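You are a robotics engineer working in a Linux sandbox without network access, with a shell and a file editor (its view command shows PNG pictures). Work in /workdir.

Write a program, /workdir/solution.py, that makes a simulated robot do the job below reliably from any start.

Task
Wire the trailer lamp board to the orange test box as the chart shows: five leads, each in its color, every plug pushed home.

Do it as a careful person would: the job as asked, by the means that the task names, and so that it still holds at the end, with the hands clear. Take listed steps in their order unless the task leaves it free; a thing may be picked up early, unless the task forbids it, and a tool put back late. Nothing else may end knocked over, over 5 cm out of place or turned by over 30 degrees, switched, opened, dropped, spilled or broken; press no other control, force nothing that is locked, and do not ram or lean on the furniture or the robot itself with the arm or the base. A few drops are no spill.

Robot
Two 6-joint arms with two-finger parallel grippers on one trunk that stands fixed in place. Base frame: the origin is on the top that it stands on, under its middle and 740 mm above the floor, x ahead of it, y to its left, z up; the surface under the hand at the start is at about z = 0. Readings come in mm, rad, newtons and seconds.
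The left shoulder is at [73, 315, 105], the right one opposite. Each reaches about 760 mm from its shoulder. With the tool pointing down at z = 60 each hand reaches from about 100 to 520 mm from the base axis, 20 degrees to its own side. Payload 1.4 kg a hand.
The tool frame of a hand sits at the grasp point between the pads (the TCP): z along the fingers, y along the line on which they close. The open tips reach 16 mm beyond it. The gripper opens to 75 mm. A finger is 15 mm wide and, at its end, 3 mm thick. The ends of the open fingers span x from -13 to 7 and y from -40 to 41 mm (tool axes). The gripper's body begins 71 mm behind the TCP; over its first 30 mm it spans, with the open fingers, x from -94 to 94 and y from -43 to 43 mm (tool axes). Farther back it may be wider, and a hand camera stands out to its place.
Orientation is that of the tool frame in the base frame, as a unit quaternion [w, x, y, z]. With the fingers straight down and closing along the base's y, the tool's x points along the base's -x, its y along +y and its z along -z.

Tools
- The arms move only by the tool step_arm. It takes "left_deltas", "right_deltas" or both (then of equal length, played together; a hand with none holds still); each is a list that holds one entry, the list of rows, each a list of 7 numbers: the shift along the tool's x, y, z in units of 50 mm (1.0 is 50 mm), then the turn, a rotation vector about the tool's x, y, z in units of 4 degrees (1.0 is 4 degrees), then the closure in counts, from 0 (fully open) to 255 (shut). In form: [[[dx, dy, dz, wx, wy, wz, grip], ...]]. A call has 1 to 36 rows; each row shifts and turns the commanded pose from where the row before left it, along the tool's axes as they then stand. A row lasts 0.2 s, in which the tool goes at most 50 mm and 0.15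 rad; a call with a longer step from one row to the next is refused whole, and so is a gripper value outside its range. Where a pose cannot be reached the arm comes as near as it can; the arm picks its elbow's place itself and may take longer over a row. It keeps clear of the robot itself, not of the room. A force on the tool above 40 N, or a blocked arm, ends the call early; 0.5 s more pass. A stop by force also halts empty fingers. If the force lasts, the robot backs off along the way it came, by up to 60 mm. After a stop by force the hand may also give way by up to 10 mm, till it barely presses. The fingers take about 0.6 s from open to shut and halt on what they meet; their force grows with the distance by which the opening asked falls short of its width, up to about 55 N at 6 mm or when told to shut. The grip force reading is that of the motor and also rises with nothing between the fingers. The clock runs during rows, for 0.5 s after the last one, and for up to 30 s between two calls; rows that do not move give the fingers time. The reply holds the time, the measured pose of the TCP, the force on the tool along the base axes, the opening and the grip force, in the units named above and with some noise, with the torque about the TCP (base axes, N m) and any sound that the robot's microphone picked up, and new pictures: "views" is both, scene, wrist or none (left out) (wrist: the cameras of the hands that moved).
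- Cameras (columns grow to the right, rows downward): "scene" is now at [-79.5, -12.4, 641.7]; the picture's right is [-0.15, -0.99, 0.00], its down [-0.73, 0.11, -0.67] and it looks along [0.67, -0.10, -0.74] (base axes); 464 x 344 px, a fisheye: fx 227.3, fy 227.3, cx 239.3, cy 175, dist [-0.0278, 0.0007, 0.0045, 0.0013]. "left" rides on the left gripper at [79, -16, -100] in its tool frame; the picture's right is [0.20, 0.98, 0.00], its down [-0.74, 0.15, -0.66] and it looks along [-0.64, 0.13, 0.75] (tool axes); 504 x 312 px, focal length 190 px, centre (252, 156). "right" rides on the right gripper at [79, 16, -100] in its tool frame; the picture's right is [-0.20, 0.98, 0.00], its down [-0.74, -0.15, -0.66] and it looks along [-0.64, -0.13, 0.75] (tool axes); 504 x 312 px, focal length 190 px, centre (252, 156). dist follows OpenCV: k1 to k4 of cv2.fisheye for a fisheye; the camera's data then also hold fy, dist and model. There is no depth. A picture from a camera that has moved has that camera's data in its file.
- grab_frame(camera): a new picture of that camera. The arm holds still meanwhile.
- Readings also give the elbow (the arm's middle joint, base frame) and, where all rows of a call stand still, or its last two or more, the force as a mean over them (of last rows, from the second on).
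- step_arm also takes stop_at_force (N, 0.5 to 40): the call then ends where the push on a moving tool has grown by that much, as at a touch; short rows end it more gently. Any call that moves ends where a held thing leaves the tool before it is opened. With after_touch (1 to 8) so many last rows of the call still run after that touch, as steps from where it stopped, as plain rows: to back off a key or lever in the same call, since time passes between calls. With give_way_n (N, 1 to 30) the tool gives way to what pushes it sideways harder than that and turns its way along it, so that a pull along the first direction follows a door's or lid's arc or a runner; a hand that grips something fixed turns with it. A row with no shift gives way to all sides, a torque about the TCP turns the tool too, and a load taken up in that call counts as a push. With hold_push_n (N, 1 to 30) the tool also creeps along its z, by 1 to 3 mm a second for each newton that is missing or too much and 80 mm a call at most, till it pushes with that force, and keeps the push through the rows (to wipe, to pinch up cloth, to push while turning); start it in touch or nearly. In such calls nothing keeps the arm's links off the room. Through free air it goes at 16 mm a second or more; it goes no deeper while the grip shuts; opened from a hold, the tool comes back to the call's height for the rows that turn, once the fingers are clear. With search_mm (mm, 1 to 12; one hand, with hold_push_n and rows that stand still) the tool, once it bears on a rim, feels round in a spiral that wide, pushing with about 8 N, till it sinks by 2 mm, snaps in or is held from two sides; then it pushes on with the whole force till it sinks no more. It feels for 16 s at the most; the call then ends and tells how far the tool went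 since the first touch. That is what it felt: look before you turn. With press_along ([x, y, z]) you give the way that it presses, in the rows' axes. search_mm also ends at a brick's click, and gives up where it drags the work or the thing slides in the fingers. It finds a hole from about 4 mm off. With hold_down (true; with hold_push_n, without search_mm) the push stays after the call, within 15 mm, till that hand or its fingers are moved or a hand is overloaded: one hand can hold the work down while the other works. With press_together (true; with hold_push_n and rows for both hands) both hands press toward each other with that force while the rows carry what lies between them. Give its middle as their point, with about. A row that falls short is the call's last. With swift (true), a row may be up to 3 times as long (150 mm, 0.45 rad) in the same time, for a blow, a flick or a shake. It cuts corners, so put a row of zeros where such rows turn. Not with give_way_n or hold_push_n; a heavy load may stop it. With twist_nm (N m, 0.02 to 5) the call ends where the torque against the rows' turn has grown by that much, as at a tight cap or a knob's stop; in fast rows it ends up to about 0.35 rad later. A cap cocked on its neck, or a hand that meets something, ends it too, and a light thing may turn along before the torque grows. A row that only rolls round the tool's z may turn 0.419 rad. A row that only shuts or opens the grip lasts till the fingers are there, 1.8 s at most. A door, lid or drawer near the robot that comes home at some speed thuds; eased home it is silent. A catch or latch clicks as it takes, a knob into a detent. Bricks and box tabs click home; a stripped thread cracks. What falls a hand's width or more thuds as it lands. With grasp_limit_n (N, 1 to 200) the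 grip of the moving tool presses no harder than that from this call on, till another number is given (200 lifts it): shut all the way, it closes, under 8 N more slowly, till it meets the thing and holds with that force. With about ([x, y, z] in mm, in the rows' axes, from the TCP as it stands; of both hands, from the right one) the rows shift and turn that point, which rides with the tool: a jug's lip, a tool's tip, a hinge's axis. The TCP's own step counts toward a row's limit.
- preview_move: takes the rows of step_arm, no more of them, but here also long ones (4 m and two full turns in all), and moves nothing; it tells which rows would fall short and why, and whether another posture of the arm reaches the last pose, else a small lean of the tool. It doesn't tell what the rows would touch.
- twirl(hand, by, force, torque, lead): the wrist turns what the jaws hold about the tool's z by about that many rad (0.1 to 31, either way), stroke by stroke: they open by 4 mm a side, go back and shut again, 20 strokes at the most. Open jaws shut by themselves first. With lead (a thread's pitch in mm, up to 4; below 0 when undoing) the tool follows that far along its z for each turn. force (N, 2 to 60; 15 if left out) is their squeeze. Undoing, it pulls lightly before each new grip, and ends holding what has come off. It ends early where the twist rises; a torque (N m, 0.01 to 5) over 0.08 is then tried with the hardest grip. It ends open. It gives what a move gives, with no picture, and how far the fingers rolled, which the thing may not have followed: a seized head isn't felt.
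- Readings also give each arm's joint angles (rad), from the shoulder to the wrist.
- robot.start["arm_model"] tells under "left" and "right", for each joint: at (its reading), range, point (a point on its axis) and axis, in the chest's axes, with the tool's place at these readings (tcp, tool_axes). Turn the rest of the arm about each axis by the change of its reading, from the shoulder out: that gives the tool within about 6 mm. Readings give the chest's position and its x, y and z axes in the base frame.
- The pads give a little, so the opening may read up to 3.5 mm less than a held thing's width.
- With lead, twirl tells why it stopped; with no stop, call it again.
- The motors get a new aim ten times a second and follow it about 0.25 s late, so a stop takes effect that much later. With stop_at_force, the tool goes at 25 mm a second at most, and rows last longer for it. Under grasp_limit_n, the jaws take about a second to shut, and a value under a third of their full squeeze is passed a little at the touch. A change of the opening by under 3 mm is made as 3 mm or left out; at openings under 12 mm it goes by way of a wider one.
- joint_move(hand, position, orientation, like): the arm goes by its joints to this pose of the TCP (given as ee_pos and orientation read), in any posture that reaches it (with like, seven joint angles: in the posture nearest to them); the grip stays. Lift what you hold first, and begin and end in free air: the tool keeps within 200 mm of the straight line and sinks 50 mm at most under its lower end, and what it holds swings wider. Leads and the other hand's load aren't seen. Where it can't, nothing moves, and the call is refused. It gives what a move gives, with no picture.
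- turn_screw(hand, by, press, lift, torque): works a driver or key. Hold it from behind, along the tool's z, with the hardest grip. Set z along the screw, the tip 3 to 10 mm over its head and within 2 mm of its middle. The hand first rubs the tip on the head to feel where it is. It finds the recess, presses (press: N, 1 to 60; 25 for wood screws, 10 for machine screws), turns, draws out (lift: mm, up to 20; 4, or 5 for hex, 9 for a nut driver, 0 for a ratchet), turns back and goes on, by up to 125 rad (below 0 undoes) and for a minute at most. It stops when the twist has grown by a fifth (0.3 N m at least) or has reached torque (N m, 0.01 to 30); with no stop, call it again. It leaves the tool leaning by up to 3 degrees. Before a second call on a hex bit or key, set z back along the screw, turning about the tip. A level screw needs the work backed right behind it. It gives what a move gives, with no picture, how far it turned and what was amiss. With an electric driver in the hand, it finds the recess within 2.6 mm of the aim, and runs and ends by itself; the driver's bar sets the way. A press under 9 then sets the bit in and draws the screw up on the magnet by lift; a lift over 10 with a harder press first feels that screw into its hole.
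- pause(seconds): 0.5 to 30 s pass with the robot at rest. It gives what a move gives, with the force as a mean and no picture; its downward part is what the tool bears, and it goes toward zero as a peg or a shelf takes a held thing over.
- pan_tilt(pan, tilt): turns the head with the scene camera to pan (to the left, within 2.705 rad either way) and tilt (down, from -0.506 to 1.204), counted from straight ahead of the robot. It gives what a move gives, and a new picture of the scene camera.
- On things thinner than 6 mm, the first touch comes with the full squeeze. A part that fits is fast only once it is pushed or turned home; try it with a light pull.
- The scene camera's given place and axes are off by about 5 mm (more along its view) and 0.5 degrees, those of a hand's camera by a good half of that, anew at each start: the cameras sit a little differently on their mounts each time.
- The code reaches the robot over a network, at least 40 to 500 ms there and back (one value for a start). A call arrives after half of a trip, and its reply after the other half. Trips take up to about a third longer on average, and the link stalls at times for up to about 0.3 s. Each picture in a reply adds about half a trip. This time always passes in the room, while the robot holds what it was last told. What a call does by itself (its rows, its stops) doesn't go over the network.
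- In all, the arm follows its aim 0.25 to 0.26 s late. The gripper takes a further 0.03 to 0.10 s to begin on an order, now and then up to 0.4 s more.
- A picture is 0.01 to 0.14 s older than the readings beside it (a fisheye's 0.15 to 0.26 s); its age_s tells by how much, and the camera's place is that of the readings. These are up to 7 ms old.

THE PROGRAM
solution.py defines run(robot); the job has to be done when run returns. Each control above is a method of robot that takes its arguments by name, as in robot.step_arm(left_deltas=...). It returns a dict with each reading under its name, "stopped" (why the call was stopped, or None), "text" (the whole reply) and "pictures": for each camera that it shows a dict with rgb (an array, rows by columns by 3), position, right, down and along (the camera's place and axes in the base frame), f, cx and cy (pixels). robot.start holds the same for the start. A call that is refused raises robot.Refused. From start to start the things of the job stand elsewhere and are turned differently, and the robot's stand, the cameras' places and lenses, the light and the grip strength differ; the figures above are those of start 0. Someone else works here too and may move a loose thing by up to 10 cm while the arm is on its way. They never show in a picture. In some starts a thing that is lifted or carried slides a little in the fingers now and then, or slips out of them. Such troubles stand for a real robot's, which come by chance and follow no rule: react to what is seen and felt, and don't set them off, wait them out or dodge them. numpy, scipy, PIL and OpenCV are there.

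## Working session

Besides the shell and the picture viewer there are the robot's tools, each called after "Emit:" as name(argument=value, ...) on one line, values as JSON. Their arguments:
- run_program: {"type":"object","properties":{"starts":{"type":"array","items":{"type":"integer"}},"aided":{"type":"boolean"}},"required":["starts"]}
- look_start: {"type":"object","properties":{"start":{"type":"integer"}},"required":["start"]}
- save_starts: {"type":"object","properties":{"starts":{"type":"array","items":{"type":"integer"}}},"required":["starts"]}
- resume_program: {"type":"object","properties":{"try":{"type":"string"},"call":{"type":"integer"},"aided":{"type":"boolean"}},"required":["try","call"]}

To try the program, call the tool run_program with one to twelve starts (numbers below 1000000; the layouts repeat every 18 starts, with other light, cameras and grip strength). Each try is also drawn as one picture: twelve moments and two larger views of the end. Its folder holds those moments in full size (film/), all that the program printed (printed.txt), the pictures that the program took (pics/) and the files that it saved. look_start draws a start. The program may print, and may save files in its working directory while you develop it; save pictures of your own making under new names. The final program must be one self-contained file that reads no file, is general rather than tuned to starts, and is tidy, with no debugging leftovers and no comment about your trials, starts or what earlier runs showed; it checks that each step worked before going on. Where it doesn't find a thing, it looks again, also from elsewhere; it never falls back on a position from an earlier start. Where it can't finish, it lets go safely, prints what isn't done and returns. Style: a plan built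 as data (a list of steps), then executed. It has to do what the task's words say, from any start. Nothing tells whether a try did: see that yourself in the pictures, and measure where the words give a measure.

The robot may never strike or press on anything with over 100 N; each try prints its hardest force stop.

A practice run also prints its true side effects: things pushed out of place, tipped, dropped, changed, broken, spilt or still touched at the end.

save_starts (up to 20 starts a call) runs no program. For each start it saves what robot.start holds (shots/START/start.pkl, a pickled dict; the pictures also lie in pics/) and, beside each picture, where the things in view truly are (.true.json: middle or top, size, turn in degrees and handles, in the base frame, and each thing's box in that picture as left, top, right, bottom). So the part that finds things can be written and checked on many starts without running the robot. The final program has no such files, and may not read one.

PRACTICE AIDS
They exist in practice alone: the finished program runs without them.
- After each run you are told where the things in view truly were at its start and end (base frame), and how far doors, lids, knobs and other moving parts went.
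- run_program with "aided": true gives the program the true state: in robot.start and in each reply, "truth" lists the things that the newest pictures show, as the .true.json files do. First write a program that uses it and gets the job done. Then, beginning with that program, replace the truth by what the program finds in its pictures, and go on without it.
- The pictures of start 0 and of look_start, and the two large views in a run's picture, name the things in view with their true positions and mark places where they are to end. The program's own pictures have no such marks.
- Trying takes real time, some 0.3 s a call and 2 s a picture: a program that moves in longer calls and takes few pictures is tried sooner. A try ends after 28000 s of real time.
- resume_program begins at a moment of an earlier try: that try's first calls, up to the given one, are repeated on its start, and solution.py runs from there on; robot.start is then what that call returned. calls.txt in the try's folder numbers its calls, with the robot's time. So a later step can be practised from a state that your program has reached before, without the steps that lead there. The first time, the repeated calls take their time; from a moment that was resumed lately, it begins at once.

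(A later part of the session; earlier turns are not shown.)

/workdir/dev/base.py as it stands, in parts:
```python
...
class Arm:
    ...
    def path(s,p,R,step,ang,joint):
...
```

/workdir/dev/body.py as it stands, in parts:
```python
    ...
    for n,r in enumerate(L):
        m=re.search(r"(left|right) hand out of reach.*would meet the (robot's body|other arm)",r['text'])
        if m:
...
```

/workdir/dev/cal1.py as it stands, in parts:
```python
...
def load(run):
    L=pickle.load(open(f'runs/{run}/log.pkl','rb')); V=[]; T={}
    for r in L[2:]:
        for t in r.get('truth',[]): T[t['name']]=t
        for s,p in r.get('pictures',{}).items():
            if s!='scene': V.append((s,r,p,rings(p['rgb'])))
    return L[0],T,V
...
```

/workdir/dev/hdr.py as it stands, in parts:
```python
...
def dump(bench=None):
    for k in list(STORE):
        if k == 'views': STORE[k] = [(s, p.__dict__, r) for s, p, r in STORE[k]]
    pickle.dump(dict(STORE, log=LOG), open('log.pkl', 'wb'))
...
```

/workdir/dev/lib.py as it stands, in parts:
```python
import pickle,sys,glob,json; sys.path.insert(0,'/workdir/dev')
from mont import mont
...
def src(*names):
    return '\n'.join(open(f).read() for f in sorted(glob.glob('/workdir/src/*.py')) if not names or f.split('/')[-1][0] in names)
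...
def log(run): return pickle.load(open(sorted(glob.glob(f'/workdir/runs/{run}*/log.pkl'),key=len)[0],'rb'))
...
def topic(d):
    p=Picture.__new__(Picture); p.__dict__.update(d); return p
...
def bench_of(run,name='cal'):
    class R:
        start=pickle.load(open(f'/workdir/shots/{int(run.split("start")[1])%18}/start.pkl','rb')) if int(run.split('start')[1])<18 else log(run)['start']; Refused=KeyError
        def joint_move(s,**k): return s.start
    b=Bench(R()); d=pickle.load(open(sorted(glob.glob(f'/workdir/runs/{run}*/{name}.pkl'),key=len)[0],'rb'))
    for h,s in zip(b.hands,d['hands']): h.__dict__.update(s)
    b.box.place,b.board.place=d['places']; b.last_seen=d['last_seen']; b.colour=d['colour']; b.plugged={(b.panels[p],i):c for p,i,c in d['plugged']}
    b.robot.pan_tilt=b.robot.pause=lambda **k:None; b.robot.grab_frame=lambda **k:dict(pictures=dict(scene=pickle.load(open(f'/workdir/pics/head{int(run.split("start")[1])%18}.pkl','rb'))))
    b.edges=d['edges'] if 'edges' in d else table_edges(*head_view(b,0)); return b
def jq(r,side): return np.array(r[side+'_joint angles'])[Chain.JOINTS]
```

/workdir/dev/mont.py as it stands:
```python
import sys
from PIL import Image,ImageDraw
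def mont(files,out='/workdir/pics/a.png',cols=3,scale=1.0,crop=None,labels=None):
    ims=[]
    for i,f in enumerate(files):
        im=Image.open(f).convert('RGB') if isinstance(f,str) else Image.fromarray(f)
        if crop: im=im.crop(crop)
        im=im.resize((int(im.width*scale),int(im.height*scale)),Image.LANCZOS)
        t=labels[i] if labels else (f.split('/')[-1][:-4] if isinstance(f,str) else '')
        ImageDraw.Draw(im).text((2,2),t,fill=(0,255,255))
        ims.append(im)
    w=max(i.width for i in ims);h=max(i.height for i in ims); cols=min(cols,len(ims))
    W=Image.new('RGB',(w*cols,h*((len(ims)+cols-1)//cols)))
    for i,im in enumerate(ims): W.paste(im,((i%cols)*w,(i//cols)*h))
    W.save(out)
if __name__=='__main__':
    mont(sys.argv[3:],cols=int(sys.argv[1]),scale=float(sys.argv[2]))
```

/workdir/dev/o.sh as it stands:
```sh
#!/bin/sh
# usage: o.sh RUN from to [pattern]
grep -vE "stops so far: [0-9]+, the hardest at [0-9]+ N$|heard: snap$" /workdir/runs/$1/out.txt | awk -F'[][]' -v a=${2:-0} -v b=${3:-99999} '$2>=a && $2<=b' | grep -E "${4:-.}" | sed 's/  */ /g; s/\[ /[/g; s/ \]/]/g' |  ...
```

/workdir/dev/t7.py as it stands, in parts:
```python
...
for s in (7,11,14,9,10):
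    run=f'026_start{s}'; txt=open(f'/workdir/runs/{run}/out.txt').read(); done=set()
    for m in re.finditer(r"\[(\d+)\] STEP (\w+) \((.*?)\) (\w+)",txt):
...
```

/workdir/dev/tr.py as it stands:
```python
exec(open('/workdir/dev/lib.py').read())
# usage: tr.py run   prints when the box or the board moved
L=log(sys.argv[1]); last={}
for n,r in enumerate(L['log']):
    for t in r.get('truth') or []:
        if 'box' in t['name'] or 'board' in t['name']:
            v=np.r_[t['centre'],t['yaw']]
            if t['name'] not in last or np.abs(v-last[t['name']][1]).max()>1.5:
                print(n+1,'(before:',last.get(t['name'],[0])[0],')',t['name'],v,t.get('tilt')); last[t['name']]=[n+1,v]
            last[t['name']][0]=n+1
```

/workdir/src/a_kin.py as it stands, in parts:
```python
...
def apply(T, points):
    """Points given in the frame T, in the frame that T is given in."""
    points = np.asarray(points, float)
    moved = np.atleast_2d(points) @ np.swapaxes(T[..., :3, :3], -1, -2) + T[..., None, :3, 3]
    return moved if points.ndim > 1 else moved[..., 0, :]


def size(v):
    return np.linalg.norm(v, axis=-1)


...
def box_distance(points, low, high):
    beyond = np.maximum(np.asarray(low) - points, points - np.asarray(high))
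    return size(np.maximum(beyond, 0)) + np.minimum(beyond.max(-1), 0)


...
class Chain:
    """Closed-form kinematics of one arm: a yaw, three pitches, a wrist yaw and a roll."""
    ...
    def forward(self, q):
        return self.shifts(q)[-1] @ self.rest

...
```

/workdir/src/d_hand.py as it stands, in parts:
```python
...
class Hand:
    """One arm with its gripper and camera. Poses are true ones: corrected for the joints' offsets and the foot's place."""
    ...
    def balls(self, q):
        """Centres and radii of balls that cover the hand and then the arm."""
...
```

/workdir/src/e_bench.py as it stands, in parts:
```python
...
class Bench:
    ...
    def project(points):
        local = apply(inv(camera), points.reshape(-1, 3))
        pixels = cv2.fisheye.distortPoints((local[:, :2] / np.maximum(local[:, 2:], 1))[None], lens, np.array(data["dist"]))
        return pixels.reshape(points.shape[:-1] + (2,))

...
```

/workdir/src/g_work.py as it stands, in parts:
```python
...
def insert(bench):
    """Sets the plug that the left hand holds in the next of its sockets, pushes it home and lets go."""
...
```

View /workdir/runs/037_start43/film.png

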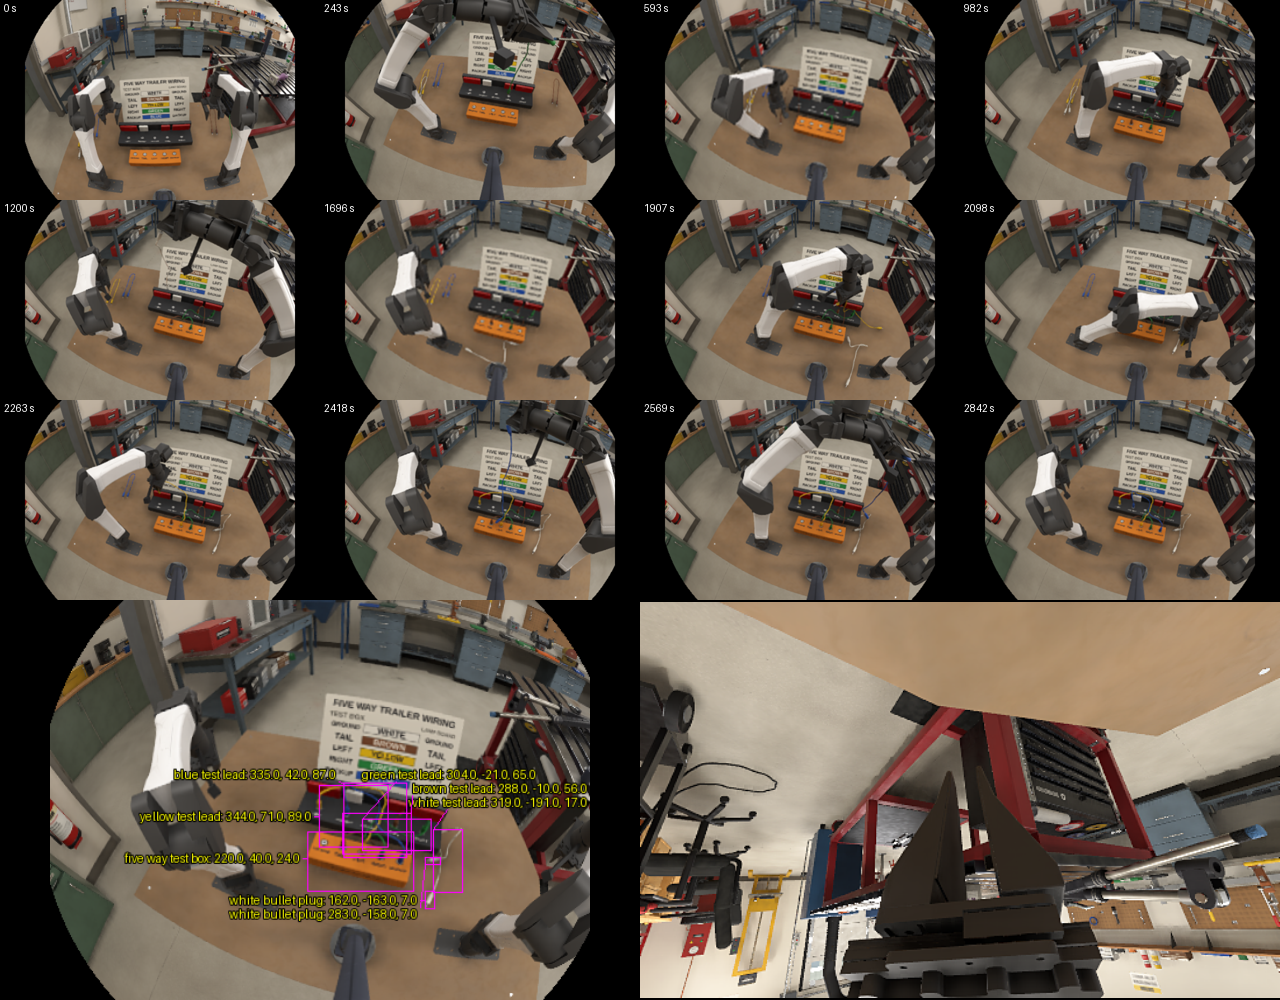

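```bash
cd /workdir; cat > dev/meet.py <<'E'
import sys,os; sys.path.insert(0,'/workdir/dev')
from lib import *
exec(src('a','b','c','d','e'))
ev=[]
for f in sorted(glob.glob('/workdir/runs/0[23]*/out.txt')):
    if 'would meet' not in open(f).read(): continue
    p=f.replace('out.txt','log.pkl')
    if not os.path.exists(p): continue
    L=pickle.load(open(p,'rb')); st=L['start']
    for n,r in enumerate(L['log']):
        if 'would meet' in r['text']:
            line=[l for l in r['text'].split('\n') if 'would meet' in l][0]
            ev.append(dict(run=f.split('/')[3],n=n,line=line,start={k:v for k,v in st.items() if k!='pictures'},q={s:np.array(r[s+'_joint angles'])[Chain.JOINTS] for s in('left','right')},aim=r.get('aim')))
    del L
pickle.dump(ev,open('/workdir/pics/meet.pkl','wb')); print(len(ev))
E
time python3 dev/meet.py
cat > dev/meet2.py <<'E'
import sys,os; sys.path.insert(0,'/workdir/dev')
from lib import *
exec(src('a','b','c','d','e'))
np.set_printoptions(precision=0,suppress=True)
def hand(st,side):
    h=Hand.__new__(Hand); h.chain=Chain(st,side); h.offsets=np.zeros(6); h.foot=np.eye(4); h.side=side; return h
for e in pickle.load(open('/workdir/pics/meet.pkl','rb')):
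    side=e['line'].split()[0]; h=hand(e['start'],side); q=e['q'][side]; c,r=h.balls(q); T=h.forward(q)
    if 'body' in e['line']:
        g=size(c[:,:2]-[-80,0])-r; k=g.argmin()
        own=size(c[:14,None]-c[None,-4:])-r[:14,None]-42; i,j=np.unravel_index(own.argmin(),own.shape)
        foot=box_distance(c[:14]-h.chain.base,[-50,-50,0],[50,50,130])-r[:14]
        print(e['run'],e['n'],side,'tcp',T[:3,3],'post',k,c[k],g[k].round(),'own',i,j,own.min().round(),'foot',foot.argmin(),foot.min().round(),'q',np.degrees(q))
for e in pickle.load(open('/workdir/pics/meet.pkl','rb')):
    side=e['line'].split()[0]; h=hand(e['start'],side); q=e['q'][side]; c,r=h.balls(q); T=h.forward(q)
    if 'other arm' in e['line']:
        o='left' if side=='right' else 'right'; c2,r2=hand(e['start'],o).balls(e['q'][o])
        r=r.copy(); r[14:]+=18
        g=size(c[:,None]-c2[None])-r[:,None]-r; i,j=np.unravel_index(g.argmin(),g.shape)
        print(e['run'],e['n'],side,'tcp',T[:3,3],'balls',i,j,g.min().round(),c[i],c2[j],e['line'].split('short by')[1][:8])
E
python3 dev/meet2.py
```

```text
68
021_start0 140 left tcp [223. 167.  77.] post 17 [ 96. 275. 333.] 285.0 own 13 3 25.0 foot 13 26.0 q [ 35. -23. 133.  50.  78. -23.]
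023_start0 76 right tcp [ 203. -359.   18.] post 19 [ -55. -233.  320.] 192.0 own 3 3 34.0 foot 13 33.0 q [-30. -35. 153.  46.  71. -54.]
023_start0 95 right tcp [ 203. -359.   18.] post 19 [ -55. -234.  320.] 193.0 own 13 3 34.0 foot 13 32.0 q [-30. -35. 153.  46.  71. -54.]
023_start0 709 left tcp [225. 301.  61.] post 19 [-30. 297. 345.] 259.0 own 13 3 -13.0 foot 13 -9.0 q [ -2. -25. 137.  56.  90.   5.]
024_start0 74 right tcp [ 203. -358.   18.] post 19 [ -56. -233.  319.] 192.0 own 13 3 33.0 foot 13 31.0 q [-30. -36. 153.  46.  71. -53.]
024_start0 91 right tcp [ 194. -330.   28.] post 19 [ -46. -222.  321.] 183.0 own 13 3 16.0 foot 13 14.0 q [-36. -35. 152.  54.  59. -57.]
024_start0 417 left tcp [ 42. -34.  86.] post 4 [ 19. -40. 162.] 82.0 own 13 0 103.0 foot 13 171.0 q [92. 22. 87. 69. 90.  4.]
024_start0 664 right tcp [ 149. -294.   77.] post 19 [  -2. -281.  355.] 250.0 own 2 3 13.0 foot 1 23.0 q [-17. -19. 135.  83.  93.  69.]
024_start0 819 left tcp [ 55. -24.  74.] post 4 [ 32. -34. 150.] 93.0 own 13 1 99.0 foot 13 162.0 q [90. 22. 90. 68. 90.  5.]
024_start1 108 left tcp [47. 18. 86.] post 4 [ 21.  18. 161.] 78.0 own 13 1 81.0 foot 13 114.0 q [ 94.   8. 105.  63.  92.   1.]
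024_start1 736 left tcp [59. -7. 74.] post 4 [ 32. -11. 149.] 89.0 own 13 1 93.0 foot 13 139.0 q [91. 16. 98. 64. 92.  1.]
024_start2 396 right tcp [ 152. -174.   83.] post 14 [  59. -165.  233.] 178.0 own 5 3 6.0 foot 5 15.0 q [ 90. -46. 148.  67. 108. -92.]
024_start2 615 right tcp [ 203. -237.   65.] post 19 [ -49. -278.  334.] 238.0 own 6 3 10.0 foot 6 18.0 q [-11. -30. 145.  69.  73. 100.]
024_start2 820 right tcp [ 228. -205.   55.] post 18 [  30. -312.  331.] 288.0 own 13 3 3.0 foot 13 11.0 q [ 21. -26. 141.  47.  74. -24.]
024_start5 383 right tcp [ 178. -145.   23.] post 13 [  59. -199.   79.] 213.0 own 13 3 16.0 foot 13 21.0 q [ 60. -28. 150.  36. 107.  32.]
026_start13 958 right tcp [ 210. -172.   16.] post 14 [ 130. -128.  164.] 208.0 own 5 3 47.0 foot 5 40.0 q [  68.  -24.  154.   43.  107. -106.]
027_start27 637 right tcp [ 212. -203.   61.] post 14 [ 106. -139.  186.] 194.0 own 5 3 26.0 foot 5 27.0 q [ 74. -31. 152.  56. 119. -90.]
027_start27 642 right tcp [ 212. -203.   61.] post 14 [ 106. -139.  186.] 194.0 own 5 3 27.0 foot 5 28.0 q [ 74. -31. 152.  56. 119. -90.]
037_start36 72 right tcp [ 203. -362.   23.] post 19 [ -22. -227.  335.] 192.0 own 3 3 37.0 foot 3 33.0 q [-42. -29. 150.  51.  60. -63.]
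037_start36 577 right tcp [185. 209.  26.] post 18 [108. -10. 264.] 146.0 own 10 0 246.0 foot 13 382.0 q [ 81.  53.  51.  63.  90. -67.]
037_start36 1422 left tcp [ 57. 102.  41.] post 6 [ 41.  23. 119.] 99.0 own 13 2 23.0 foot 13 30.0 q [ 89.  -4. 128.  55.  90.   5.]
037_start36 1427 left tcp [ 58. 102.  41.] post 6 [ 41.  23. 119.] 99.0 own 13 2 23.0 foot 13 30.0 q [ 89.  -4. 128.  55.  90.   5.]
037_start36 1433 left tcp [63. 95. 40.] post 6 [ 44.  18. 118.] 101.0 own 13 2 27.0 foot 13 34.0 q [ 90.  -3. 127.  54.  92.   5.]
037_start36 1438 left tcp [64. 94. 40.] post 6 [ 45.  17. 118.] 102.0 own 13 2 28.0 foot 13 34.0 q [ 90.  -3. 127.  54.  92.   5.]
037_start36 1444 left tcp [67. 98. 37.] post 14 [ 59.  15. 203.] 101.0 own 13 2 26.0 foot 13 34.0 q [ 90.  -2. 127.  55.  94.   6.]
037_start36 1464 left tcp [ 164. -132.   21.] post 18 [ 97.  39. 288.] 139.0 own 10 0 224.0 foot 4 340.0 q [ 82.  43.  69.  68.  90. -77.]
037_start43 239 right tcp [197. 256.  45.] post 18 [108. -21. 274.] 147.0 own 10 0 264.0 foot 13 409.0 q [ 80.  49.  57.  42. 115.  50.]
037_start43 547 right tcp [ 87. 178.  77.] post 18 [ 96. -14. 281.] 135.0 own 13 0 133.0 foot 13 292.0 q [83. 52. 41. 76. 81.  9.]
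037_start43 562 right tcp [ 74. 148.  47.] post 13 [ 67.  50. 149.] 125.0 own 13 0 130.0 foot 13 271.0 q [84. 48. 54. 73. 82.  8.]
037_start43 632 right tcp [ 84. 173.  74.] post 18 [ 93. -18. 285.] 132.0 own 13 0 134.0 foot 13 287.0 q [83. 50. 45. 75. 81.  8.]
037_start43 648 left tcp [ 58. 141.  34.] post 6 [32. 45. 84.] 97.0 own 13 2 35.0 foot 13 52.0 q [ 83.  15. 120.  73.  76. -28.]
037_start43 653 left tcp [ 62. 130.  44.] post 6 [36. 35. 95.] 97.0 own 13 2 43.0 foot 13 64.0 q [ 83.  16. 116.  75.  76. -28.]
037_start44 695 right tcp [124. -23.  48.] post 6 [ 42. -25. 123.] 101.0 own 5 3 144.0 foot 5 155.0 q [  85.   -1.  124.   54.   90. -110.]
020_start0 265 left tcp [177. 449. 196.] balls 19 14 -2.0 [ -6. 199. 329.] [ 81. 130. 302.]  16.0 mm
020_start0 268 left tcp [176. 445. 203.] balls 19 14 -2.0 [ -6. 199. 328.] [ 82. 130. 301.]  9.0 mm 
024_start4 824 left tcp [220. -42. 190.] balls 14 13 -21.0 [120. -91. 326.] [ 164. -131.  299.]  5.0 mm 
024_start4 828 left tcp [221. -43. 190.] balls 14 13 -21.0 [121. -91. 326.] [ 164. -131.  299.]  19.0 mm
024_start4 829 left tcp [220. -43. 190.] balls 14 13 -21.0 [121. -91. 326.] [ 164. -131.  299.]  25.0 mm
024_start4 833 left tcp [220. -43. 189.] balls 14 13 -22.0 [121. -91. 326.] [ 164. -131.  299.]  30.0 mm
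026_start10 512 right tcp [260.  26. 143.] balls 14 14 -11.0 [301. -50. 294.] [356.  32. 273.]  5.0 mm 
026_start10 1229 right tcp [175.  85. 189.] balls 13 16 2.0 [241.  -8. 273.] [279.  41. 341.]  11.0 mm
026_start11 84 right tcp [131. 283. 128.] balls 7 22 -11.0 [132. 269. 210.] [ 57. 298. 166.]  6.0 mm 
026_start12 255 right tcp [315. -77. 159.] balls 3 14 -15.0 [312. -87. 239.] [311. -36. 279.]  8.0 mm 
026_start13 630 left tcp [ 233. -102.   49.] balls 14 14 -12.0 [ 304. -128.  213.] [ 208. -150.  196.]  7.0 mm 
026_start13 632 left tcp [239. -98.  67.] balls 12 14 -15.0 [188. -98. 188.] [ 209. -151.  197.]  5.0 mm 
026_start14 413 left tcp [ 242. -136.   84.] balls 14 16 -9.0 [ 306. -148.  251.] [ 315. -226.  324.]  5.0 mm 
026_start14 414 left tcp [ 241. -135.   83.] balls 14 16 -9.0 [ 306. -147.  251.] [ 315. -226.  324.]  23.0 mm
026_start14 418 left tcp [ 241. -135.   83.] balls 14 16 -8.0 [ 306. -147.  251.] [ 315. -226.  324.]  19.0 mm
026_start14 419 left tcp [ 242. -135.   83.] balls 14 16 -8.0 [ 307. -147.  250.] [ 315. -226.  324.]  28.0 mm
026_start14 423 left tcp [ 241. -135.   84.] balls 14 16 -9.0 [ 306. -148.  252.] [ 315. -226.  324.]  20.0 mm
026_start14 424 left tcp [ 242. -135.   84.] balls 14 16 -8.0 [ 307. -148.  251.] [ 315. -226.  325.]  31.0 mm
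026_start15 272 right tcp [353. -77. 160.] balls 13 14 -12.0 [276. -62. 278.] [341. -33. 297.]  7.0 mm 
026_start15 754 right tcp [362. -33. 166.] balls 16 14 5.0 [301. -92. 393.] [264.  12. 341.]  4.0 mm 
026_start16 1051 right tcp [325. -47. 153.] balls 13 13 -8.0 [254. -14. 272.] [234. -31. 226.]  12.0 mm
026_start6 249 right tcp [394.  17. 170.] balls 11 14 -12.0 [349. -13. 283.] [308. -47. 264.]  7.0 mm 
026_start8 1036 left tcp [148. -24. 116.] balls 14 14 7.0 [243. -51. 264.] [ 319. -142.  251.]  6.0 mm 
026_start8 1090 left tcp [172. -32.  73.] balls 14 14 2.0 [237. -72. 236.] [ 337. -124.  252.]  10.0 mm
026_start8 1093 left tcp [154. -15.  96.] balls 14 14 -2.0 [247. -62. 243.] [ 337. -124.  252.]  11.0 mm
026_start8 1166 left tcp [171. -65. 107.] balls 14 16 -2.0 [ 235. -109.  270.] [ 260. -205.  326.]  7.0 mm 
037_start38 93 right tcp [153. 344. 142.] balls 3 22 -13.0 [122. 289. 191.] [ 56. 297. 166.]  9.0 mm 
037_start49 268 right tcp [190. 229.  22.] balls 6 23 9.0 [117. 230. 107.] [ 75. 313. 105.]  4.0 mm 
037_start49 862 right tcp [268. -67.  22.] balls 17 14 6.0 [ 229. -199.  300.] [172. -94. 326.]  4.0 mm 
037_start53 929 left tcp [ 334. -172.   64.] balls 14 18 13.0 [ 332. -176.  250.] [ 343. -299.  283.]  11.0 mm
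037_start53 934 left tcp [ 334. -171.   65.] balls 14 18 13.0 [ 331. -175.  251.] [ 343. -299.  283.]  6.0 mm 
037_start53 936 left tcp [ 333. -170.   65.] balls 14 18 13.0 [ 331. -175.  251.] [ 343. -299.  283.]  4.0 mm 
037_start53 941 left tcp [ 333. -169.   66.] balls 14 18 13.0 [ 331. -175.  252.] [ 343. -299.  283.]  8.0 mm 
037_start53 943 left tcp [ 333. -169.   65.] balls 14 18 13.0 [ 331. -175.  251.] [ 344. -299.  283.]  6.0 mm 
037_start53 948 left tcp [ 332. -168.   66.] balls 14 18 13.0 [ 331. -174.  252.] [ 344. -299.  283.]  6.0 mm 
real	0m8.451s
user	0m4.874s
sys	0m2.857s
```

```bash
cd /workdir; W=200 dev/o.sh 037_start36 0 620 "STEP|TROUBLE|CHANGES|DROPPED|peek dropped|robot:|truth" | head -90; python3 dev/tr.py 037_start36 | head
```

```text
[2] STEP None None calibrate 1
[51] STEP None (None, None, 0) survey_leads 64
[65] STEP brown (None, None, 0) take_lead 136
[73] robot: step_arm right hand out of reach, approached as far as the arm can: row 1 (row 1: the arm would meet the robot's body; short by 5.0 mm and 0.017 rad)
[74] TROUBLE the right arm was stopped: out of reach 
[81] STEP brown (None, None, 0) take_lead 174
[102] STEP brown (None, 'sleeve', 0) move_lead 174
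[115] STEP brown (None, None, 0) take_lead 174
[139] STEP brown (None, 'pin', 0) hand_over 174
[145] TROUBLE the brown plug has turned in the right hand 
[153] STEP brown (None, 'pin', 0) hand_over 392
[169] STEP brown ('back', None, 0) take_other_end 422
[191] STEP brown ('back', 'pin', 0) insert 461
[217] truth [([241.0, -154.0, 126.0], 88), ([232.0, 90.0, 60.0], 0)]
[219] STEP brown (None, 'pin', 1) hand_over 548
[237] STEP brown ('back', None, 1) insert 588
[265] truth [([351.0, -32.0, 51.0], 0)]
[267] STEP green (None, None, 0) take_lead 662
[289] robot: step_arm heard: thud
[290] DROPPED green
[299] peek dropped [227. -448. 188.] lean 24.0 [([276, 59, 15], 56), ([268, 64, 31], 25)]
[299] STEP green (None, None, 0) take_lead 717
[323] TROUBLE the green plug is no longer where it was seen 
[330] STEP green (None, None, 0) take_lead 841
[358] TROUBLE no green plug is seen where it can be taken 
[365] STEP green (None, None, 0) fetch_lead 946
[413] robot: step_arm heard: pop, pop
[422] STEP green (None, None, 0) take_lead 1149
[441] robot: step_arm heard: thud
[449] STEP green ('sleeve', None, 0) take_other_end 1209
[472] STEP green ('sleeve', 'pin', 0) drop_left 1238
[478] STEP green (None, 'pin', 0) hand_over 1285
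[496] STEP green ('back', None, 0) take_other_end 1320
[518] STEP green ('back', 'pin', 0) insert 1363
[522] CHANGES ['test box', 'brown'] [array([248.4, 17.6, -13.6]), array([350.4, 40.5, 1.])]
[523] TROUBLE things on the bench have changed 
[525] STEP green ('back', 'pin', 0) insert 1408
[531] CHANGES ['brown'] [array([248.4, 17.6, -13.6]), array([350.4, 40.5, 1.])]
[532] TROUBLE things on the bench have changed 
[534] STEP green ('back', 'pin', 0) drop_left 1424
[540] STEP green (None, 'pin', 0) hand_over 1452
[553] STEP green ('back', None, 0) take_other_end 1481
[578] robot: step_arm right hand out of reach, approached as far as the arm can: row 9 (row 9: the arm would meet the robot's body; short by 3.0 mm and 0.0 rad)
[579] TROUBLE the right arm was stopped: out of reach 
[587] STEP green ('back', None, 0) take_other_end 1574
[603] TROUBLE no green plug is seen where it can be taken 
[610] STEP green ('back', None, 0) take_other_end 1652
1 (before: 0 ) trailer lamp board [368.  38.  46. -89.] 0
6 (before: 0 ) five way test box [220.  40.  24. -90.] 0
417 (before: 412 ) five way test box [ 235.   17.   24. -104.] 0
2379 (before: 2373 ) five way test box [ 238.   14.   24. -102.] 0
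```

View /workdir/runs/037_start36/film.png

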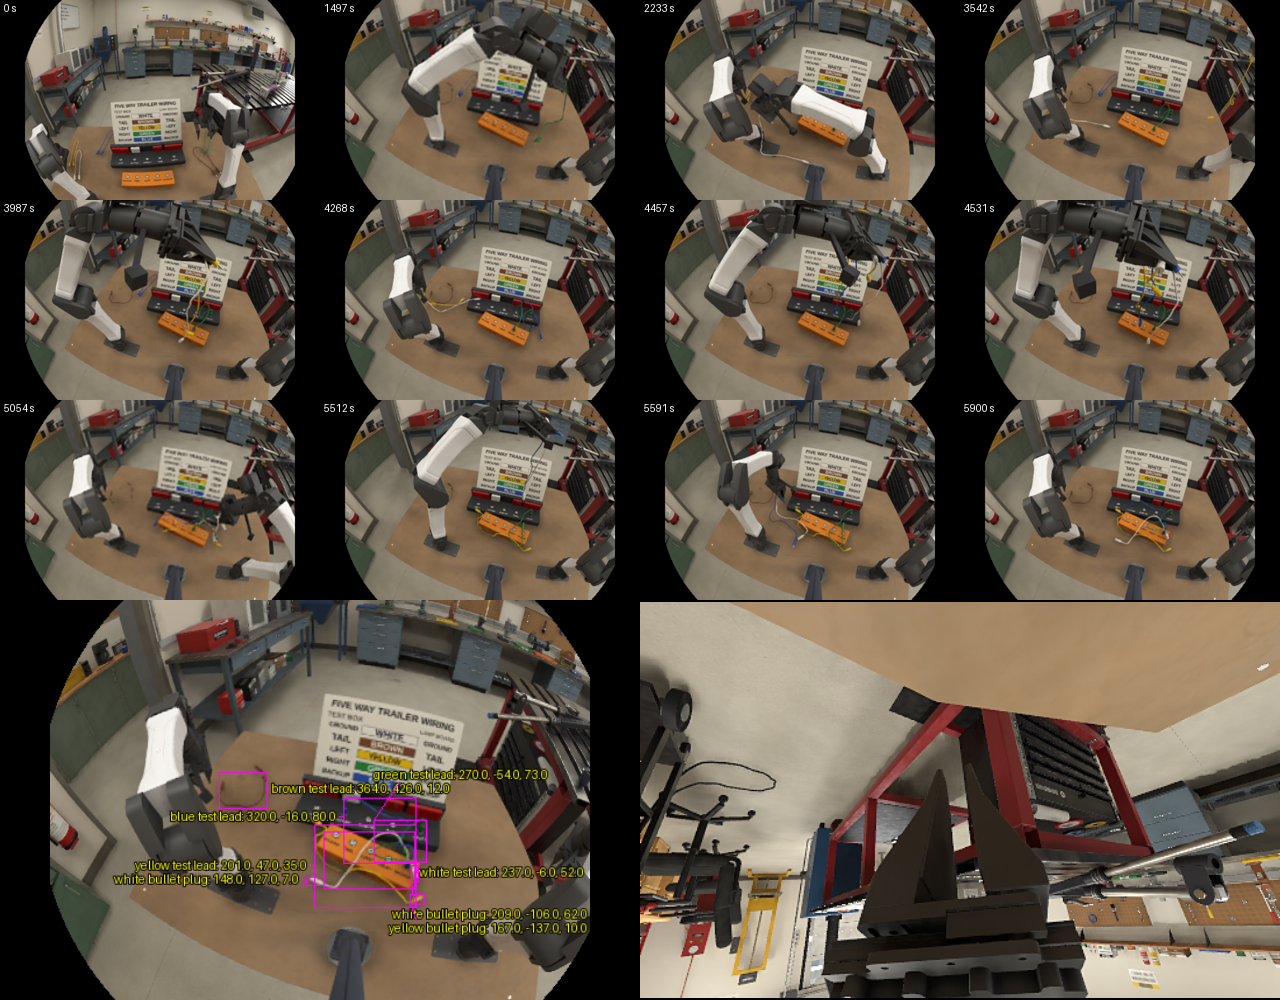

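```bash
cd /workdir; W=190 dev/o.sh 037_start48 820 960 "STEP|TROUBLE|CHANGES|DROPPED|peek|robot:|pick|settle|seen|pinched|cord|down" | head -40; echo; W=190 dev/o.sh 037_start42 380 490 "STEP|TROUBLE|CHANGES|DROPPED|peek|robot:|pick|settle|seen|pinched|cord|down" | head -30; echo; W=190 dev/o.sh 037_start49 0 2000 "TROUBLE|CHANGES|DROPPED|peek dropped|heard|END"; python3 dev/tr.py 037_start49
```

```text
[820] seen 0.6 [0. -0. -0.2]
[828] settle [2.9 3. 2.9 2.7 2.8 2.6] 
[829] down rise 6.0 miss [-0.8 2.8 -0.8]
[833] peek hoisted [353. 583. 524.] lean 86.0 [([399, 616, 170], 3), ([346, 585, 524], 2)]
[835] robot: step_arm heard: thud
[836] DROPPED blue
[845] peek dropped [228. 447. 188.] lean 24.0 [([437, 257, 94], 90), ([404, 259, 62], 65)]
[845] STEP blue (None, None, 0) take_lead 1993
[854] pick blue left sleeve [395. 267.7 45.5] [-0.8 0.6] angle 115.0 tilt 16.0
[857] seen 0.54 [0. -1.9 -12.3]
[859] seen 0.48 [0. -3.7 -2.7]
[867] settle [14.3 13.9 14.2 14.6 14.6 15.6] 
[867] TROUBLE something holds the left hand back 
[874] STEP blue (None, None, 0) take_lead 2062
[886] pick blue left sleeve [396.1 268.9 45.5] [-0.9 0.5] angle 120.0 tilt 20.0
[889] seen 0.54 [0. -4.6 -13.5]
[891] seen 0.42 [-0. -2.2 -4.1]
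[899] settle [13.6 13.7 13.1 13.1 13.1 13.1] 
[899] TROUBLE something holds the left hand back 
[906] STEP blue (None, None, 0) fetch_lead 2140
[943] cord 772 0.8571428571428571 [6.2 6.3 6.7 7.8 7.9 8.1]
[948] peek pinch [421. 261. 114.] lean 20.0 []
[950] pinched left [422.8 260.2 117.3] 0.0
[950] TROUBLE the left hand missed the blue cord 
[957] STEP blue (None, None, 0) take_lead 2319

[380] peek hoisted [259. 632. 521.] lean 85.0 [([281, 681, 155], 4), ([255, 641, 510], 6)]
[386] peek shaken [270. 559. 510.] lean 79.0 [([260, 565, 137], 10), ([266, 565, 499], 12)]
[388] robot: step_arm heard: thud, thud
[389] DROPPED white
[398] peek dropped [230. 455. 187.] lean 25.0 [([349, 173, 10], 72), ([329, 230, 7], 90)]
[398] STEP white (None, None, 0) take_lead 1072
[410] pick white left sleeve [326. 239.7 6.5] [-0.7 0.7] angle 100.0 tilt -4.0
[413] seen 0.23 [0. 2.9 -10.6]
[413] TROUBLE the white plug is no longer where it was seen 
[420] STEP white (None, None, 0) take_lead 1143
[424] pick white left sleeve [358.2 53.7 45.5] [-0.4 -0.9] angle 90.0 tilt 0.0
[427] seen 0.23 [0. 9.4 3.6]
[427] TROUBLE the white plug is no longer where it was seen 
[434] STEP white (None, None, 0) fetch_lead 1176
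[471] cord 548 0.8421052631578947 [2.7 4.6 4.9 5.3 5.6 5.7]
[477] peek pinch [371. 283. 56.] lean 10.0 [([349, 173, 10], 72), ([329, 230, 7], 90)]
[479] pinched left [371.7 283.2 57.1] 0.0
[479] TROUBLE the left hand missed the white cord 
[486] STEP white (None, None, 0) take_lead 1360

[77] TROUBLE the right hand missed the brown plug 
[249] robot: step_arm heard: thud, thud
[250] DROPPED green
[259] peek dropped [228. -450. 189.] lean 25.0 [([221, 231, 25], 51), ([214, 164, 21], 39)]
[270] TROUBLE the right arm was stopped: out of reach 
[314] TROUBLE the right hand missed the green plug 
[367] robot: step_arm heard: pop
[467] CHANGES ['test box'] [array([295.3, 88.9, -5.9]), array([391.7, 88.9, 0.1])]
[468] TROUBLE things on the bench have changed 
[476] CHANGES ['brown'] [array([295.3, 88.9, -5.9]), array([391.7, 88.9, 0.1])]
[477] TROUBLE things on the bench have changed 
[634] robot: step_arm heard: thud, thud
[635] DROPPED white
[644] peek dropped [225. 452. 187.] lean 25.0 [([419, -154, 7], 90), ([334, -7, 20], 41)]
[832] TROUBLE no yellow plug is seen where it can be taken 
[864] TROUBLE the right arm was stopped: out of reach 
[1063] robot: step_arm heard: thud
[1064] DROPPED blue
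[1073] peek dropped [227. 449. 190.] lean 25.0 [([356, 272, 46], 90), ([401, 326, 16], 54)]
[1252] END 9 2856.0 252
1 (before: 0 ) trailer lamp board [410.  90.  46. -90.] 0
1 (before: 0 ) five way test box [270.  90.  24. -90.] 0
370 (before: 366 ) five way test box [285.  91.  24. -96.] 0
```

```bash
cd /workdir; cat dev/cv.py; cat > dev/pin.py <<'E'
import sys; sys.path.insert(0,'/workdir/dev')
from lib import *
import re
exec(src('a','b','c'))
ims=[]
for run in sys.argv[1:]:
    L=log(run); out=open(f'/workdir/runs/{run}/out.txt').read()
    for m in re.finditer(r'\[(\d+)\]\s+pinched (\w+) \[(.*?)\] (\S+)',out):
        n=int(m[1]); nt=[x for x in L['notes'] if x['tag']=='cord' and x['n']<=n][-1]
        p=topic(nt['pic']); im=p.rgb.copy(); u=p.project(apply(nt['pose'],[0,0,9]))
        cv2.putText(im,f'{run} {n} {m[3]} {m[4]}',(5,15),0,0.45,(255,255,0),1)
        ims.append(cv2.resize(im[40:312,70:434],None,fx=1.15,fy=1.15)); print(run,n,m[3],m[4])
mont(ims,3)
E
sed -n 1,20p dev/mont.py; python3 dev/pin.py 037_start36 037_start42 037_start43 037_start48
```

```text
exec(open('/workdir/dev/lib.py').read()); exec(src())
import cv2
# usage: cv.py RUN_startN ... : top and side views of the cord votes
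ims=[];lab=[]
for run in sys.argv[1:]:
    L=log(run); b=None
    for n,pts,t in L.get('cords',[]):
        im=np.full((420,700,3),60,np.uint8); sh=t[0]/(t[1]+1.5)
        for r in L['log'][::-1]:
            tr=[x for x in r.get('truth') or [] if 'board' in x['name']]
            if tr: c=tr[0]['centre']; break
        for i in np.argsort(sh):
            p=pts[i]; col=(0,255,0) if sh[i]>0.6 else (int(400*sh[i]),0,0)
            cv2.circle(im,(int(350-(p[1]-c[1])*.6),int(300-(p[0]-100)*.6)),1,col,-1); cv2.circle(im,(int(350-(p[1]-c[1])*.6),int(410-p[2]*.6)),1,col,-1)
        cv2.rectangle(im,(350-126,int(300-(c[0]-157)*.6)),(350+126,int(300-(c[0]-43)*.6)),(255,255,255),1)
        ims.append(im); lab.append(f'{run} {n}')
mont(ims[:6],cols=2,labels=lab)
import sys
from PIL import Image,ImageDraw
def mont(files,out='/workdir/pics/a.png',cols=3,scale=1.0,crop=None,labels=None):
    ims=[]
    for i,f in enumerate(files):
        im=Image.open(f).convert('RGB') if isinstance(f,str) else Image.fromarray(f)
        if crop: im=im.crop(crop)
        im=im.resize((int(im.width*scale),int(im.height*scale)),Image.LANCZOS)
        t=labels[i] if labels else (f.split('/')[-1][:-4] if isinstance(f,str) else '')
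        ImageDraw.Draw(im).text((2,2),t,fill=(0,255,255))
        ims.append(im)
    w=max(i.width for i in ims);h=max(i.height for i in ims); cols=min(cols,len(ims))
    W=Image.new('RGB',(w*cols,h*((len(ims)+cols-1)//cols)))
    for i,im in enumerate(ims): W.paste(im,((i%cols)*w,(i//cols)*h))
    W.save(out)
if __name__=='__main__':
    mont(sys.argv[3:],cols=int(sys.argv[1]),scale=float(sys.argv[2]))Traceback (most recent call last):
  File "/workdir/dev/pin.py", line 10, in <module>
    p=topic(nt['pic']); im=p.rgb.copy(); u=p.project(apply(nt['pose'],[0,0,9]))
  File "/workdir/dev/lib.py", line 19, in topic
    p=Picture.__new__(Picture); p.__dict__.update(d); return p
      ^^^^^^^
NameError: name 'Picture' is not defined
```

```bash
cd /workdir; sed -i "1,2d" dev/pin.py; sed -i "1i exec(open('/workdir/dev/lib.py').read())" dev/pin.py; sed -i 's/^mont(ims,3)/mont(ims[:12],cols=3)/' dev/pin.py; python3 dev/pin.py 037_start36 037_start42 037_start43 037_start48
```

```text
037_start36 411 273.1  32.9  63.9 3.2
037_start42 479 371.7 283.2  57.1 0.0
037_start42 587 475.9  61.4 137.8 0.0
037_start42 704 378.8 201.   59.6 0.0
037_start43 620 312.7 177.7  68.8 0.0
037_start43 699 127.7  -0.2  56.8 2.3
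037_start48 950 422.8 260.2 117.3 0.0
037_start48 1075 456.3 184.7 132.3 0.0
037_start48 1184 404.7 150.5 130.  1.9
```

View /workdir/pics/a.png

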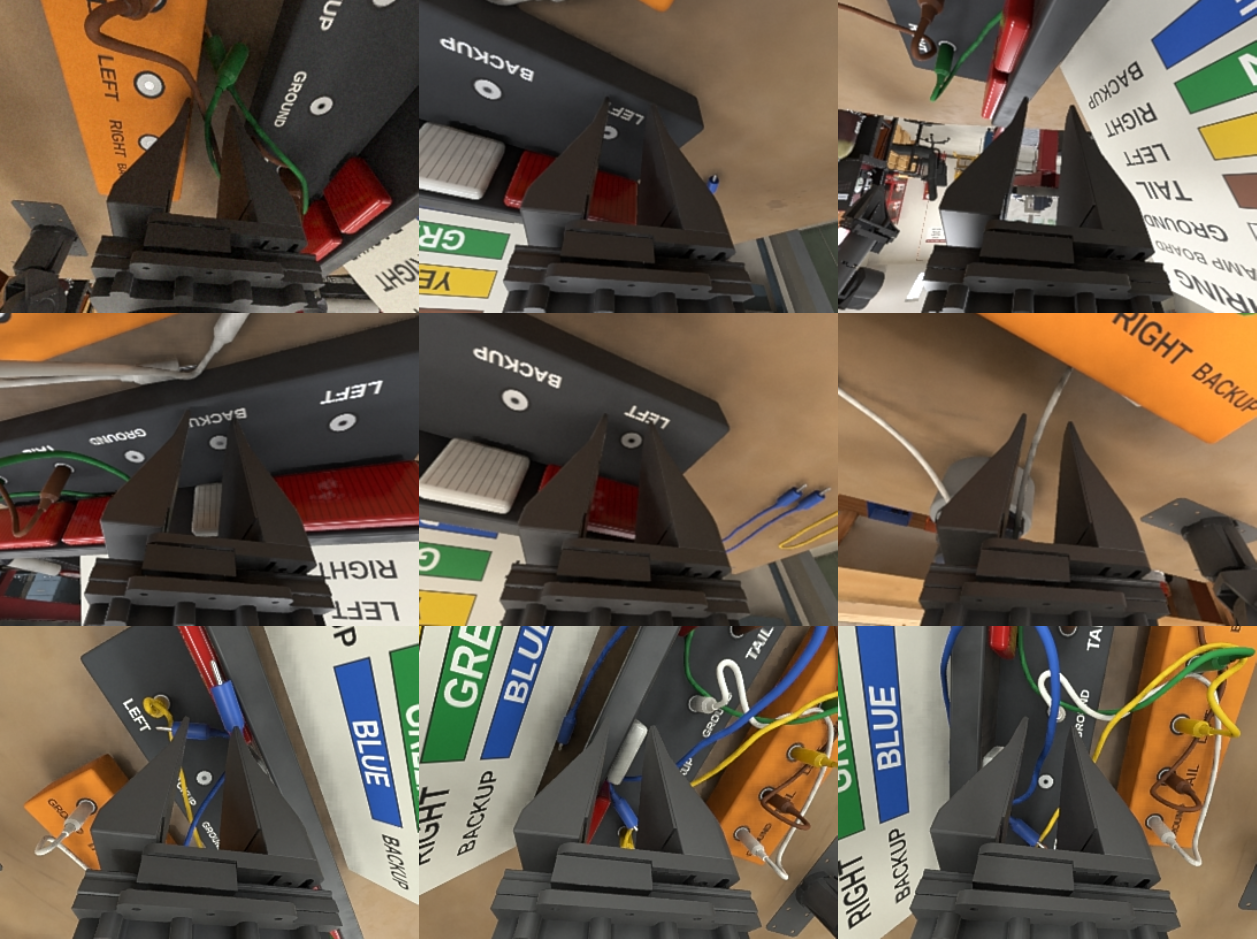

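```bash
cd /workdir; cat > dev/meet3.py <<'E'
exec(open('/workdir/dev/lib.py').read())
exec(src('a','b','c','d','e'))
np.set_printoptions(precision=0,suppress=True)
def hand(st,side):
    h=Hand.__new__(Hand); h.chain=Chain(st,side); h.offsets=np.zeros(6); h.foot=np.eye(4); h.side=side; return h
rows=[]
for p in sorted(glob.glob('/workdir/runs/027*/log.pkl')+glob.glob('/workdir/runs/037*/log.pkl')):
    L=pickle.load(open(p,'rb')); st=L['start']; H={s:hand(st,s) for s in('left','right')}
    ok=[r for r in L['log'] if 'left_joint angles' in r and 'would meet' not in r['text']]
    C={s:H[s].balls(np.array([r[s+'_joint angles'] for r in ok])[:,Chain.JOINTS]) for s in H}
    for s in H:
        c,r=C[s]; g=size(c[...,:2]-[-80,0])-r
        own=(size(c[:,:14,None]-c[:,None,-4:])-r[:14,None]-42).min((1,2))
        foot=(box_distance(c[:,:14]-H[s].chain.base,[-50,-50,0],[50,50,190])-r[:14]).min(1)
        o='left' if s=='right' else 'right'; r2=r.copy(); r2[14:]+=18
        gg=size(c[:,:,None]-C[o][0][:,None])-r2[:,None]-r2; gg[:,:14,:14]=999
        rows.append(np.c_[g[:,:15].min(1),g[:,15:].min(1),own,foot,gg.min((1,2))])
    del L
R=np.vstack(rows); print(len(R))
for k,n in enumerate(['post hand','post arm','own','foot','other']): print(n,np.percentile(R[:,k],[0,0.05,0.2,0.5,1,2,5,10]))
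E
python3 dev/meet3.py; cat src/b_pic.py | head -50
```

```text
51922
post hand [ 47.  99. 114. 127. 139. 150. 165. 199.]
post arm [ 85. 111. 126. 137. 150. 160. 186. 212.]
own [18. 26. 30. 40. 47. 50. 53. 55.]
foot [-15.  18.  26.  30.  30.  32.  34.  36.]
other [-21. -16.  -2.   7.  15.  27.  46.  68.]

# ---------------------------------------------------------------- pictures

class Picture:
    """A hand camera's picture, with the joint readings and the camera's pose."""

    def __init__(self, data, camera, q=None):
        self.rgb, self.camera, self.q = data["rgb"], camera, q
        self.f, self.centre = data["f"], np.array([data["cx"], data["cy"]])

    def project(self, points, camera=None):
        local = apply(inv(self.camera if camera is None else camera), points)
        return local[..., :2] / np.maximum(local[..., 2:], 1) * self.f + self.centre

    def on_level(self, pixels, height):
        """Where the lines of sight through these pixels meet a level plane."""
        rays = np.insert((pixels - self.centre) / self.f, 2, 1, -1) @ self.camera[:3, :3].T
        eye = self.camera[:3, 3]
        return eye + rays * (height - eye[2]) / np.minimum(rays[..., 2:], -1e-3)

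    def holds(self, pixels, margin=2):
        return np.all((pixels > margin) & (pixels < 2 * self.centre - margin), -1)


def sample(image, pixels):
    """The image's values at an array of places, given as rows by columns by two."""
    return cv2.remap(image.astype(np.float32, copy=False), (pixels - 0.5).astype(np.float32), None, cv2.INTER_CUBIC,
                     borderMode=cv2.BORDER_REPLICATE)


def level_grid(height, low, high, step):
    x, y = np.meshgrid(np.arange(low[0], high[0], step), np.arange(low[1], high[1], step), indexing="ij")
    return np.stack([x, y, np.full(x.shape, height)], -1).astype(float)


def find_rings(picture, height, low, high):
    """Centres of the white rings round empty sockets, on a level plane between two corners."""
    step, half = 0.75, 15
    grid = level_grid(height, low, high, step)
    pixels = picture.project(grid)
    grey = sample(picture.rgb.min(2), pixels)
    radius = step * np.hypot(*np.mgrid[-half:half + 1, -half:half + 1])
    ring = cv2.GaussianBlur(((radius > 2.2) & (radius < 7.6)).astype(np.float32), (0, 0), 1.3)
    match = np.pad(cv2.matchTemplate(grey, ring, cv2.TM_CCOEFF_NORMED), half)
    contrast = cv2.filter2D(grey, -1, (ring - ring.mean()) / ring.var() / ring.size)
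    peaks = (match == cv2.dilate(match, np.ones((15, 15)))) & (match > 0.78) & (contrast > 50) & picture.holds(pixels, 10)
    rings = []
    for i, j in np.argwhere(peaks):
        lines = np.array([match[i - 1:i + 2, j], match[i, j - 1:j + 2]])
        rings.append(grid[i, j] + step * np.r_[(lines @ [1, 0, -1]) / (lines @ [2, -4, 2]), 0])
```

```bash
cd /workdir; grep -h pinched runs/0*/out.txt | head -20; cat src/c_plug.py | head -75; cat dev/g8.py
```

```text
[48]    pinched right [449.2 -96.4  43.8] 11.6
[411]    pinched left [273.1  32.9  63.9] 3.2
[479]    pinched left [371.7 283.2  57.1] 0.0
[587]    pinched left [475.9  61.4 137.8] 0.0
[704]    pinched left [378.8 201.   59.6] 0.0
[620]    pinched left [312.7 177.7  68.8] 0.0
[699]    pinched left [127.7  -0.2  56.8] 2.3
[950]    pinched left [422.8 260.2 117.3] 0.0
[1075]    pinched left [456.3 184.7 132.3] 0.0
[1184]    pinched left [404.7 150.5 130. ] 1.9
[365]    pinched left [370.4 132.3  75.4] 2.7


# ---------------------------------------------------------------- plugs
# A plug's frame lies in the middle of the sleeve's front face, with z along the pin.

SLEEVE, RADIUS, PIN = 28.0, 6.5, 14.0
TAIL, CORD = np.array([0.0, 0.0, -38.0]), 330.0

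# Log ratios red/green and blue/green against the bare table's, from the full colour to that with gloss or glare on it;
# how far each ratio may be off, the least brightness, and how sharply such a plug stands out from the table.
COLOURS = {
    "white": ((-0.18, 0.22), (-0.23, 0.27), (0.085, 0.12), 110, 1.8),
    "brown": ((0.30, -0.12), (0.15, 0.09), (0.10, 0.12), 45, 0.85),
    "yellow": ((0.02, -1.40), (-0.12, -0.62), (0.14, 0.24), 70, 1.4),
    "green": ((-1.05, -0.40), (-0.70, -0.20), (0.38, 0.32), 35, 1.15),
    "blue": ((-0.75, 0.98), (-0.55, 0.78), (0.36, 0.36), 45, 1.3),
}


def chroma(rgb):
    logs = np.log(np.maximum(rgb, 0, dtype=np.float32) + 4)
    return logs[..., [0, 2]] - logs[..., [1]]


def likeness(rgb, colour, table):
    """How much each pixel looks like a lead of this colour, from 0 to 1."""
    full, pale, spread, least, _ = COLOURS[colour]
    smooth = cv2.GaussianBlur(rgb.astype(np.float32), (0, 0), 0.6)
    off, span = (chroma(smooth) - table - full) / spread, np.subtract(pale, full) / spread
    off = size(off - np.clip(off @ span / (span @ span), 0, 1)[..., None] * span)
    return (np.clip((smooth.max(2) - least) / 30 + 0.5, 0, 1) / (1 + off ** 4)).astype(np.float32)


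def plug_edges():
    """Places on a plug's outline (along, across, toward the eye), their outward ways, weights and kinds."""
    edges = []
    for side in (1, -1):
        edges += [(along, side * RADIUS, 0, 0, side, 1.0, 0) for along in np.linspace(-25, -1.5, 10)]
        edges += [(along, side * radius, 0, 0, side, 0.5, 0) for along, radius in ((-32, 3.3), (-35, 2.9))]
        edges += [(0, side * RADIUS * np.sin(a), RADIUS * np.cos(a), 1, 0, 1.0, 1) for a in (0.3, 0.55, 0.8, 1.05)]
        edges += [(-SLEEVE, side * 6.2 * np.sin(a), 6.2 * np.cos(a), -1, 0, 1.0, 2) for a in (0.85, 1.1)]
        edges += [(along, side * 1.9, 0, 0, side, 0.8, 3) for along in (4, 6.5, 9, 11.5)]
    edges.append((PIN, 0, 0, 1, 0, 2.5, 3))
    return np.array(edges)


EDGES = plug_edges()


class PlugSight:
    """Scores poses of a plug of one colour against a picture."""

    def __init__(self, picture, colour, table):
        self.picture, self.contrast = picture, COLOURS[colour][-1]
        rgb = picture.rgb.astype(np.float32)
        self.like = likeness(rgb, colour, table)
        metal = np.clip((rgb[..., 2] - 0.85 * np.exp(table[1] - table[0]) * rgb[..., 0] - 15) / 30, 0, 1)
        self.rgb, self.kinds = rgb, np.dstack([self.like, cv2.GaussianBlur(metal.astype(np.float32), (0, 0), 0.6)])

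    def score(self, plugs, blur=1.0):
        along, across, toward, out_along, out_across, weight, kind = EDGES.T
        local = inv(self.picture.camera) @ plugs
        front, axis = local[:, None, :3, 3], local[:, None, :3, 2]
        side = unit(np.cross(axis, front))
        facing = np.sign(-(axis * front).sum(-1))
        toward = toward * np.where(kind == 2, facing, 1)
        points = front + along[:, None] * axis + across[:, None] * side + toward[..., None] * np.cross(axis, side)
        outward = out_along[:, None] * axis + out_across[:, None] * side
        pixels = self.picture.project(points, np.eye(4))
        way = self.picture.project(points + outward, np.eye(4)) - pixels
        scale = size(way)[..., None] + 1e-6
        way = blur * way / scale
        step = size(sample(self.rgb, pixels + 0.8 * way) - sample(self.rgb, pixels - 0.8 * way))
        depth = np.where(kind[:, None] == 3, np.minimum(1.5 * scale / blur, 2.0), np.minimum(3.5 * scale / blur, 2.0))
        inner, outer = sample(self.kinds, pixels - depth * way), sample(self.kinds, pixels + 2.0 * way)
job = run
def run(robot):
    try: job(Spy(robot))
    except Exception: say(traceback.format_exc())
    finally: dump()
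```

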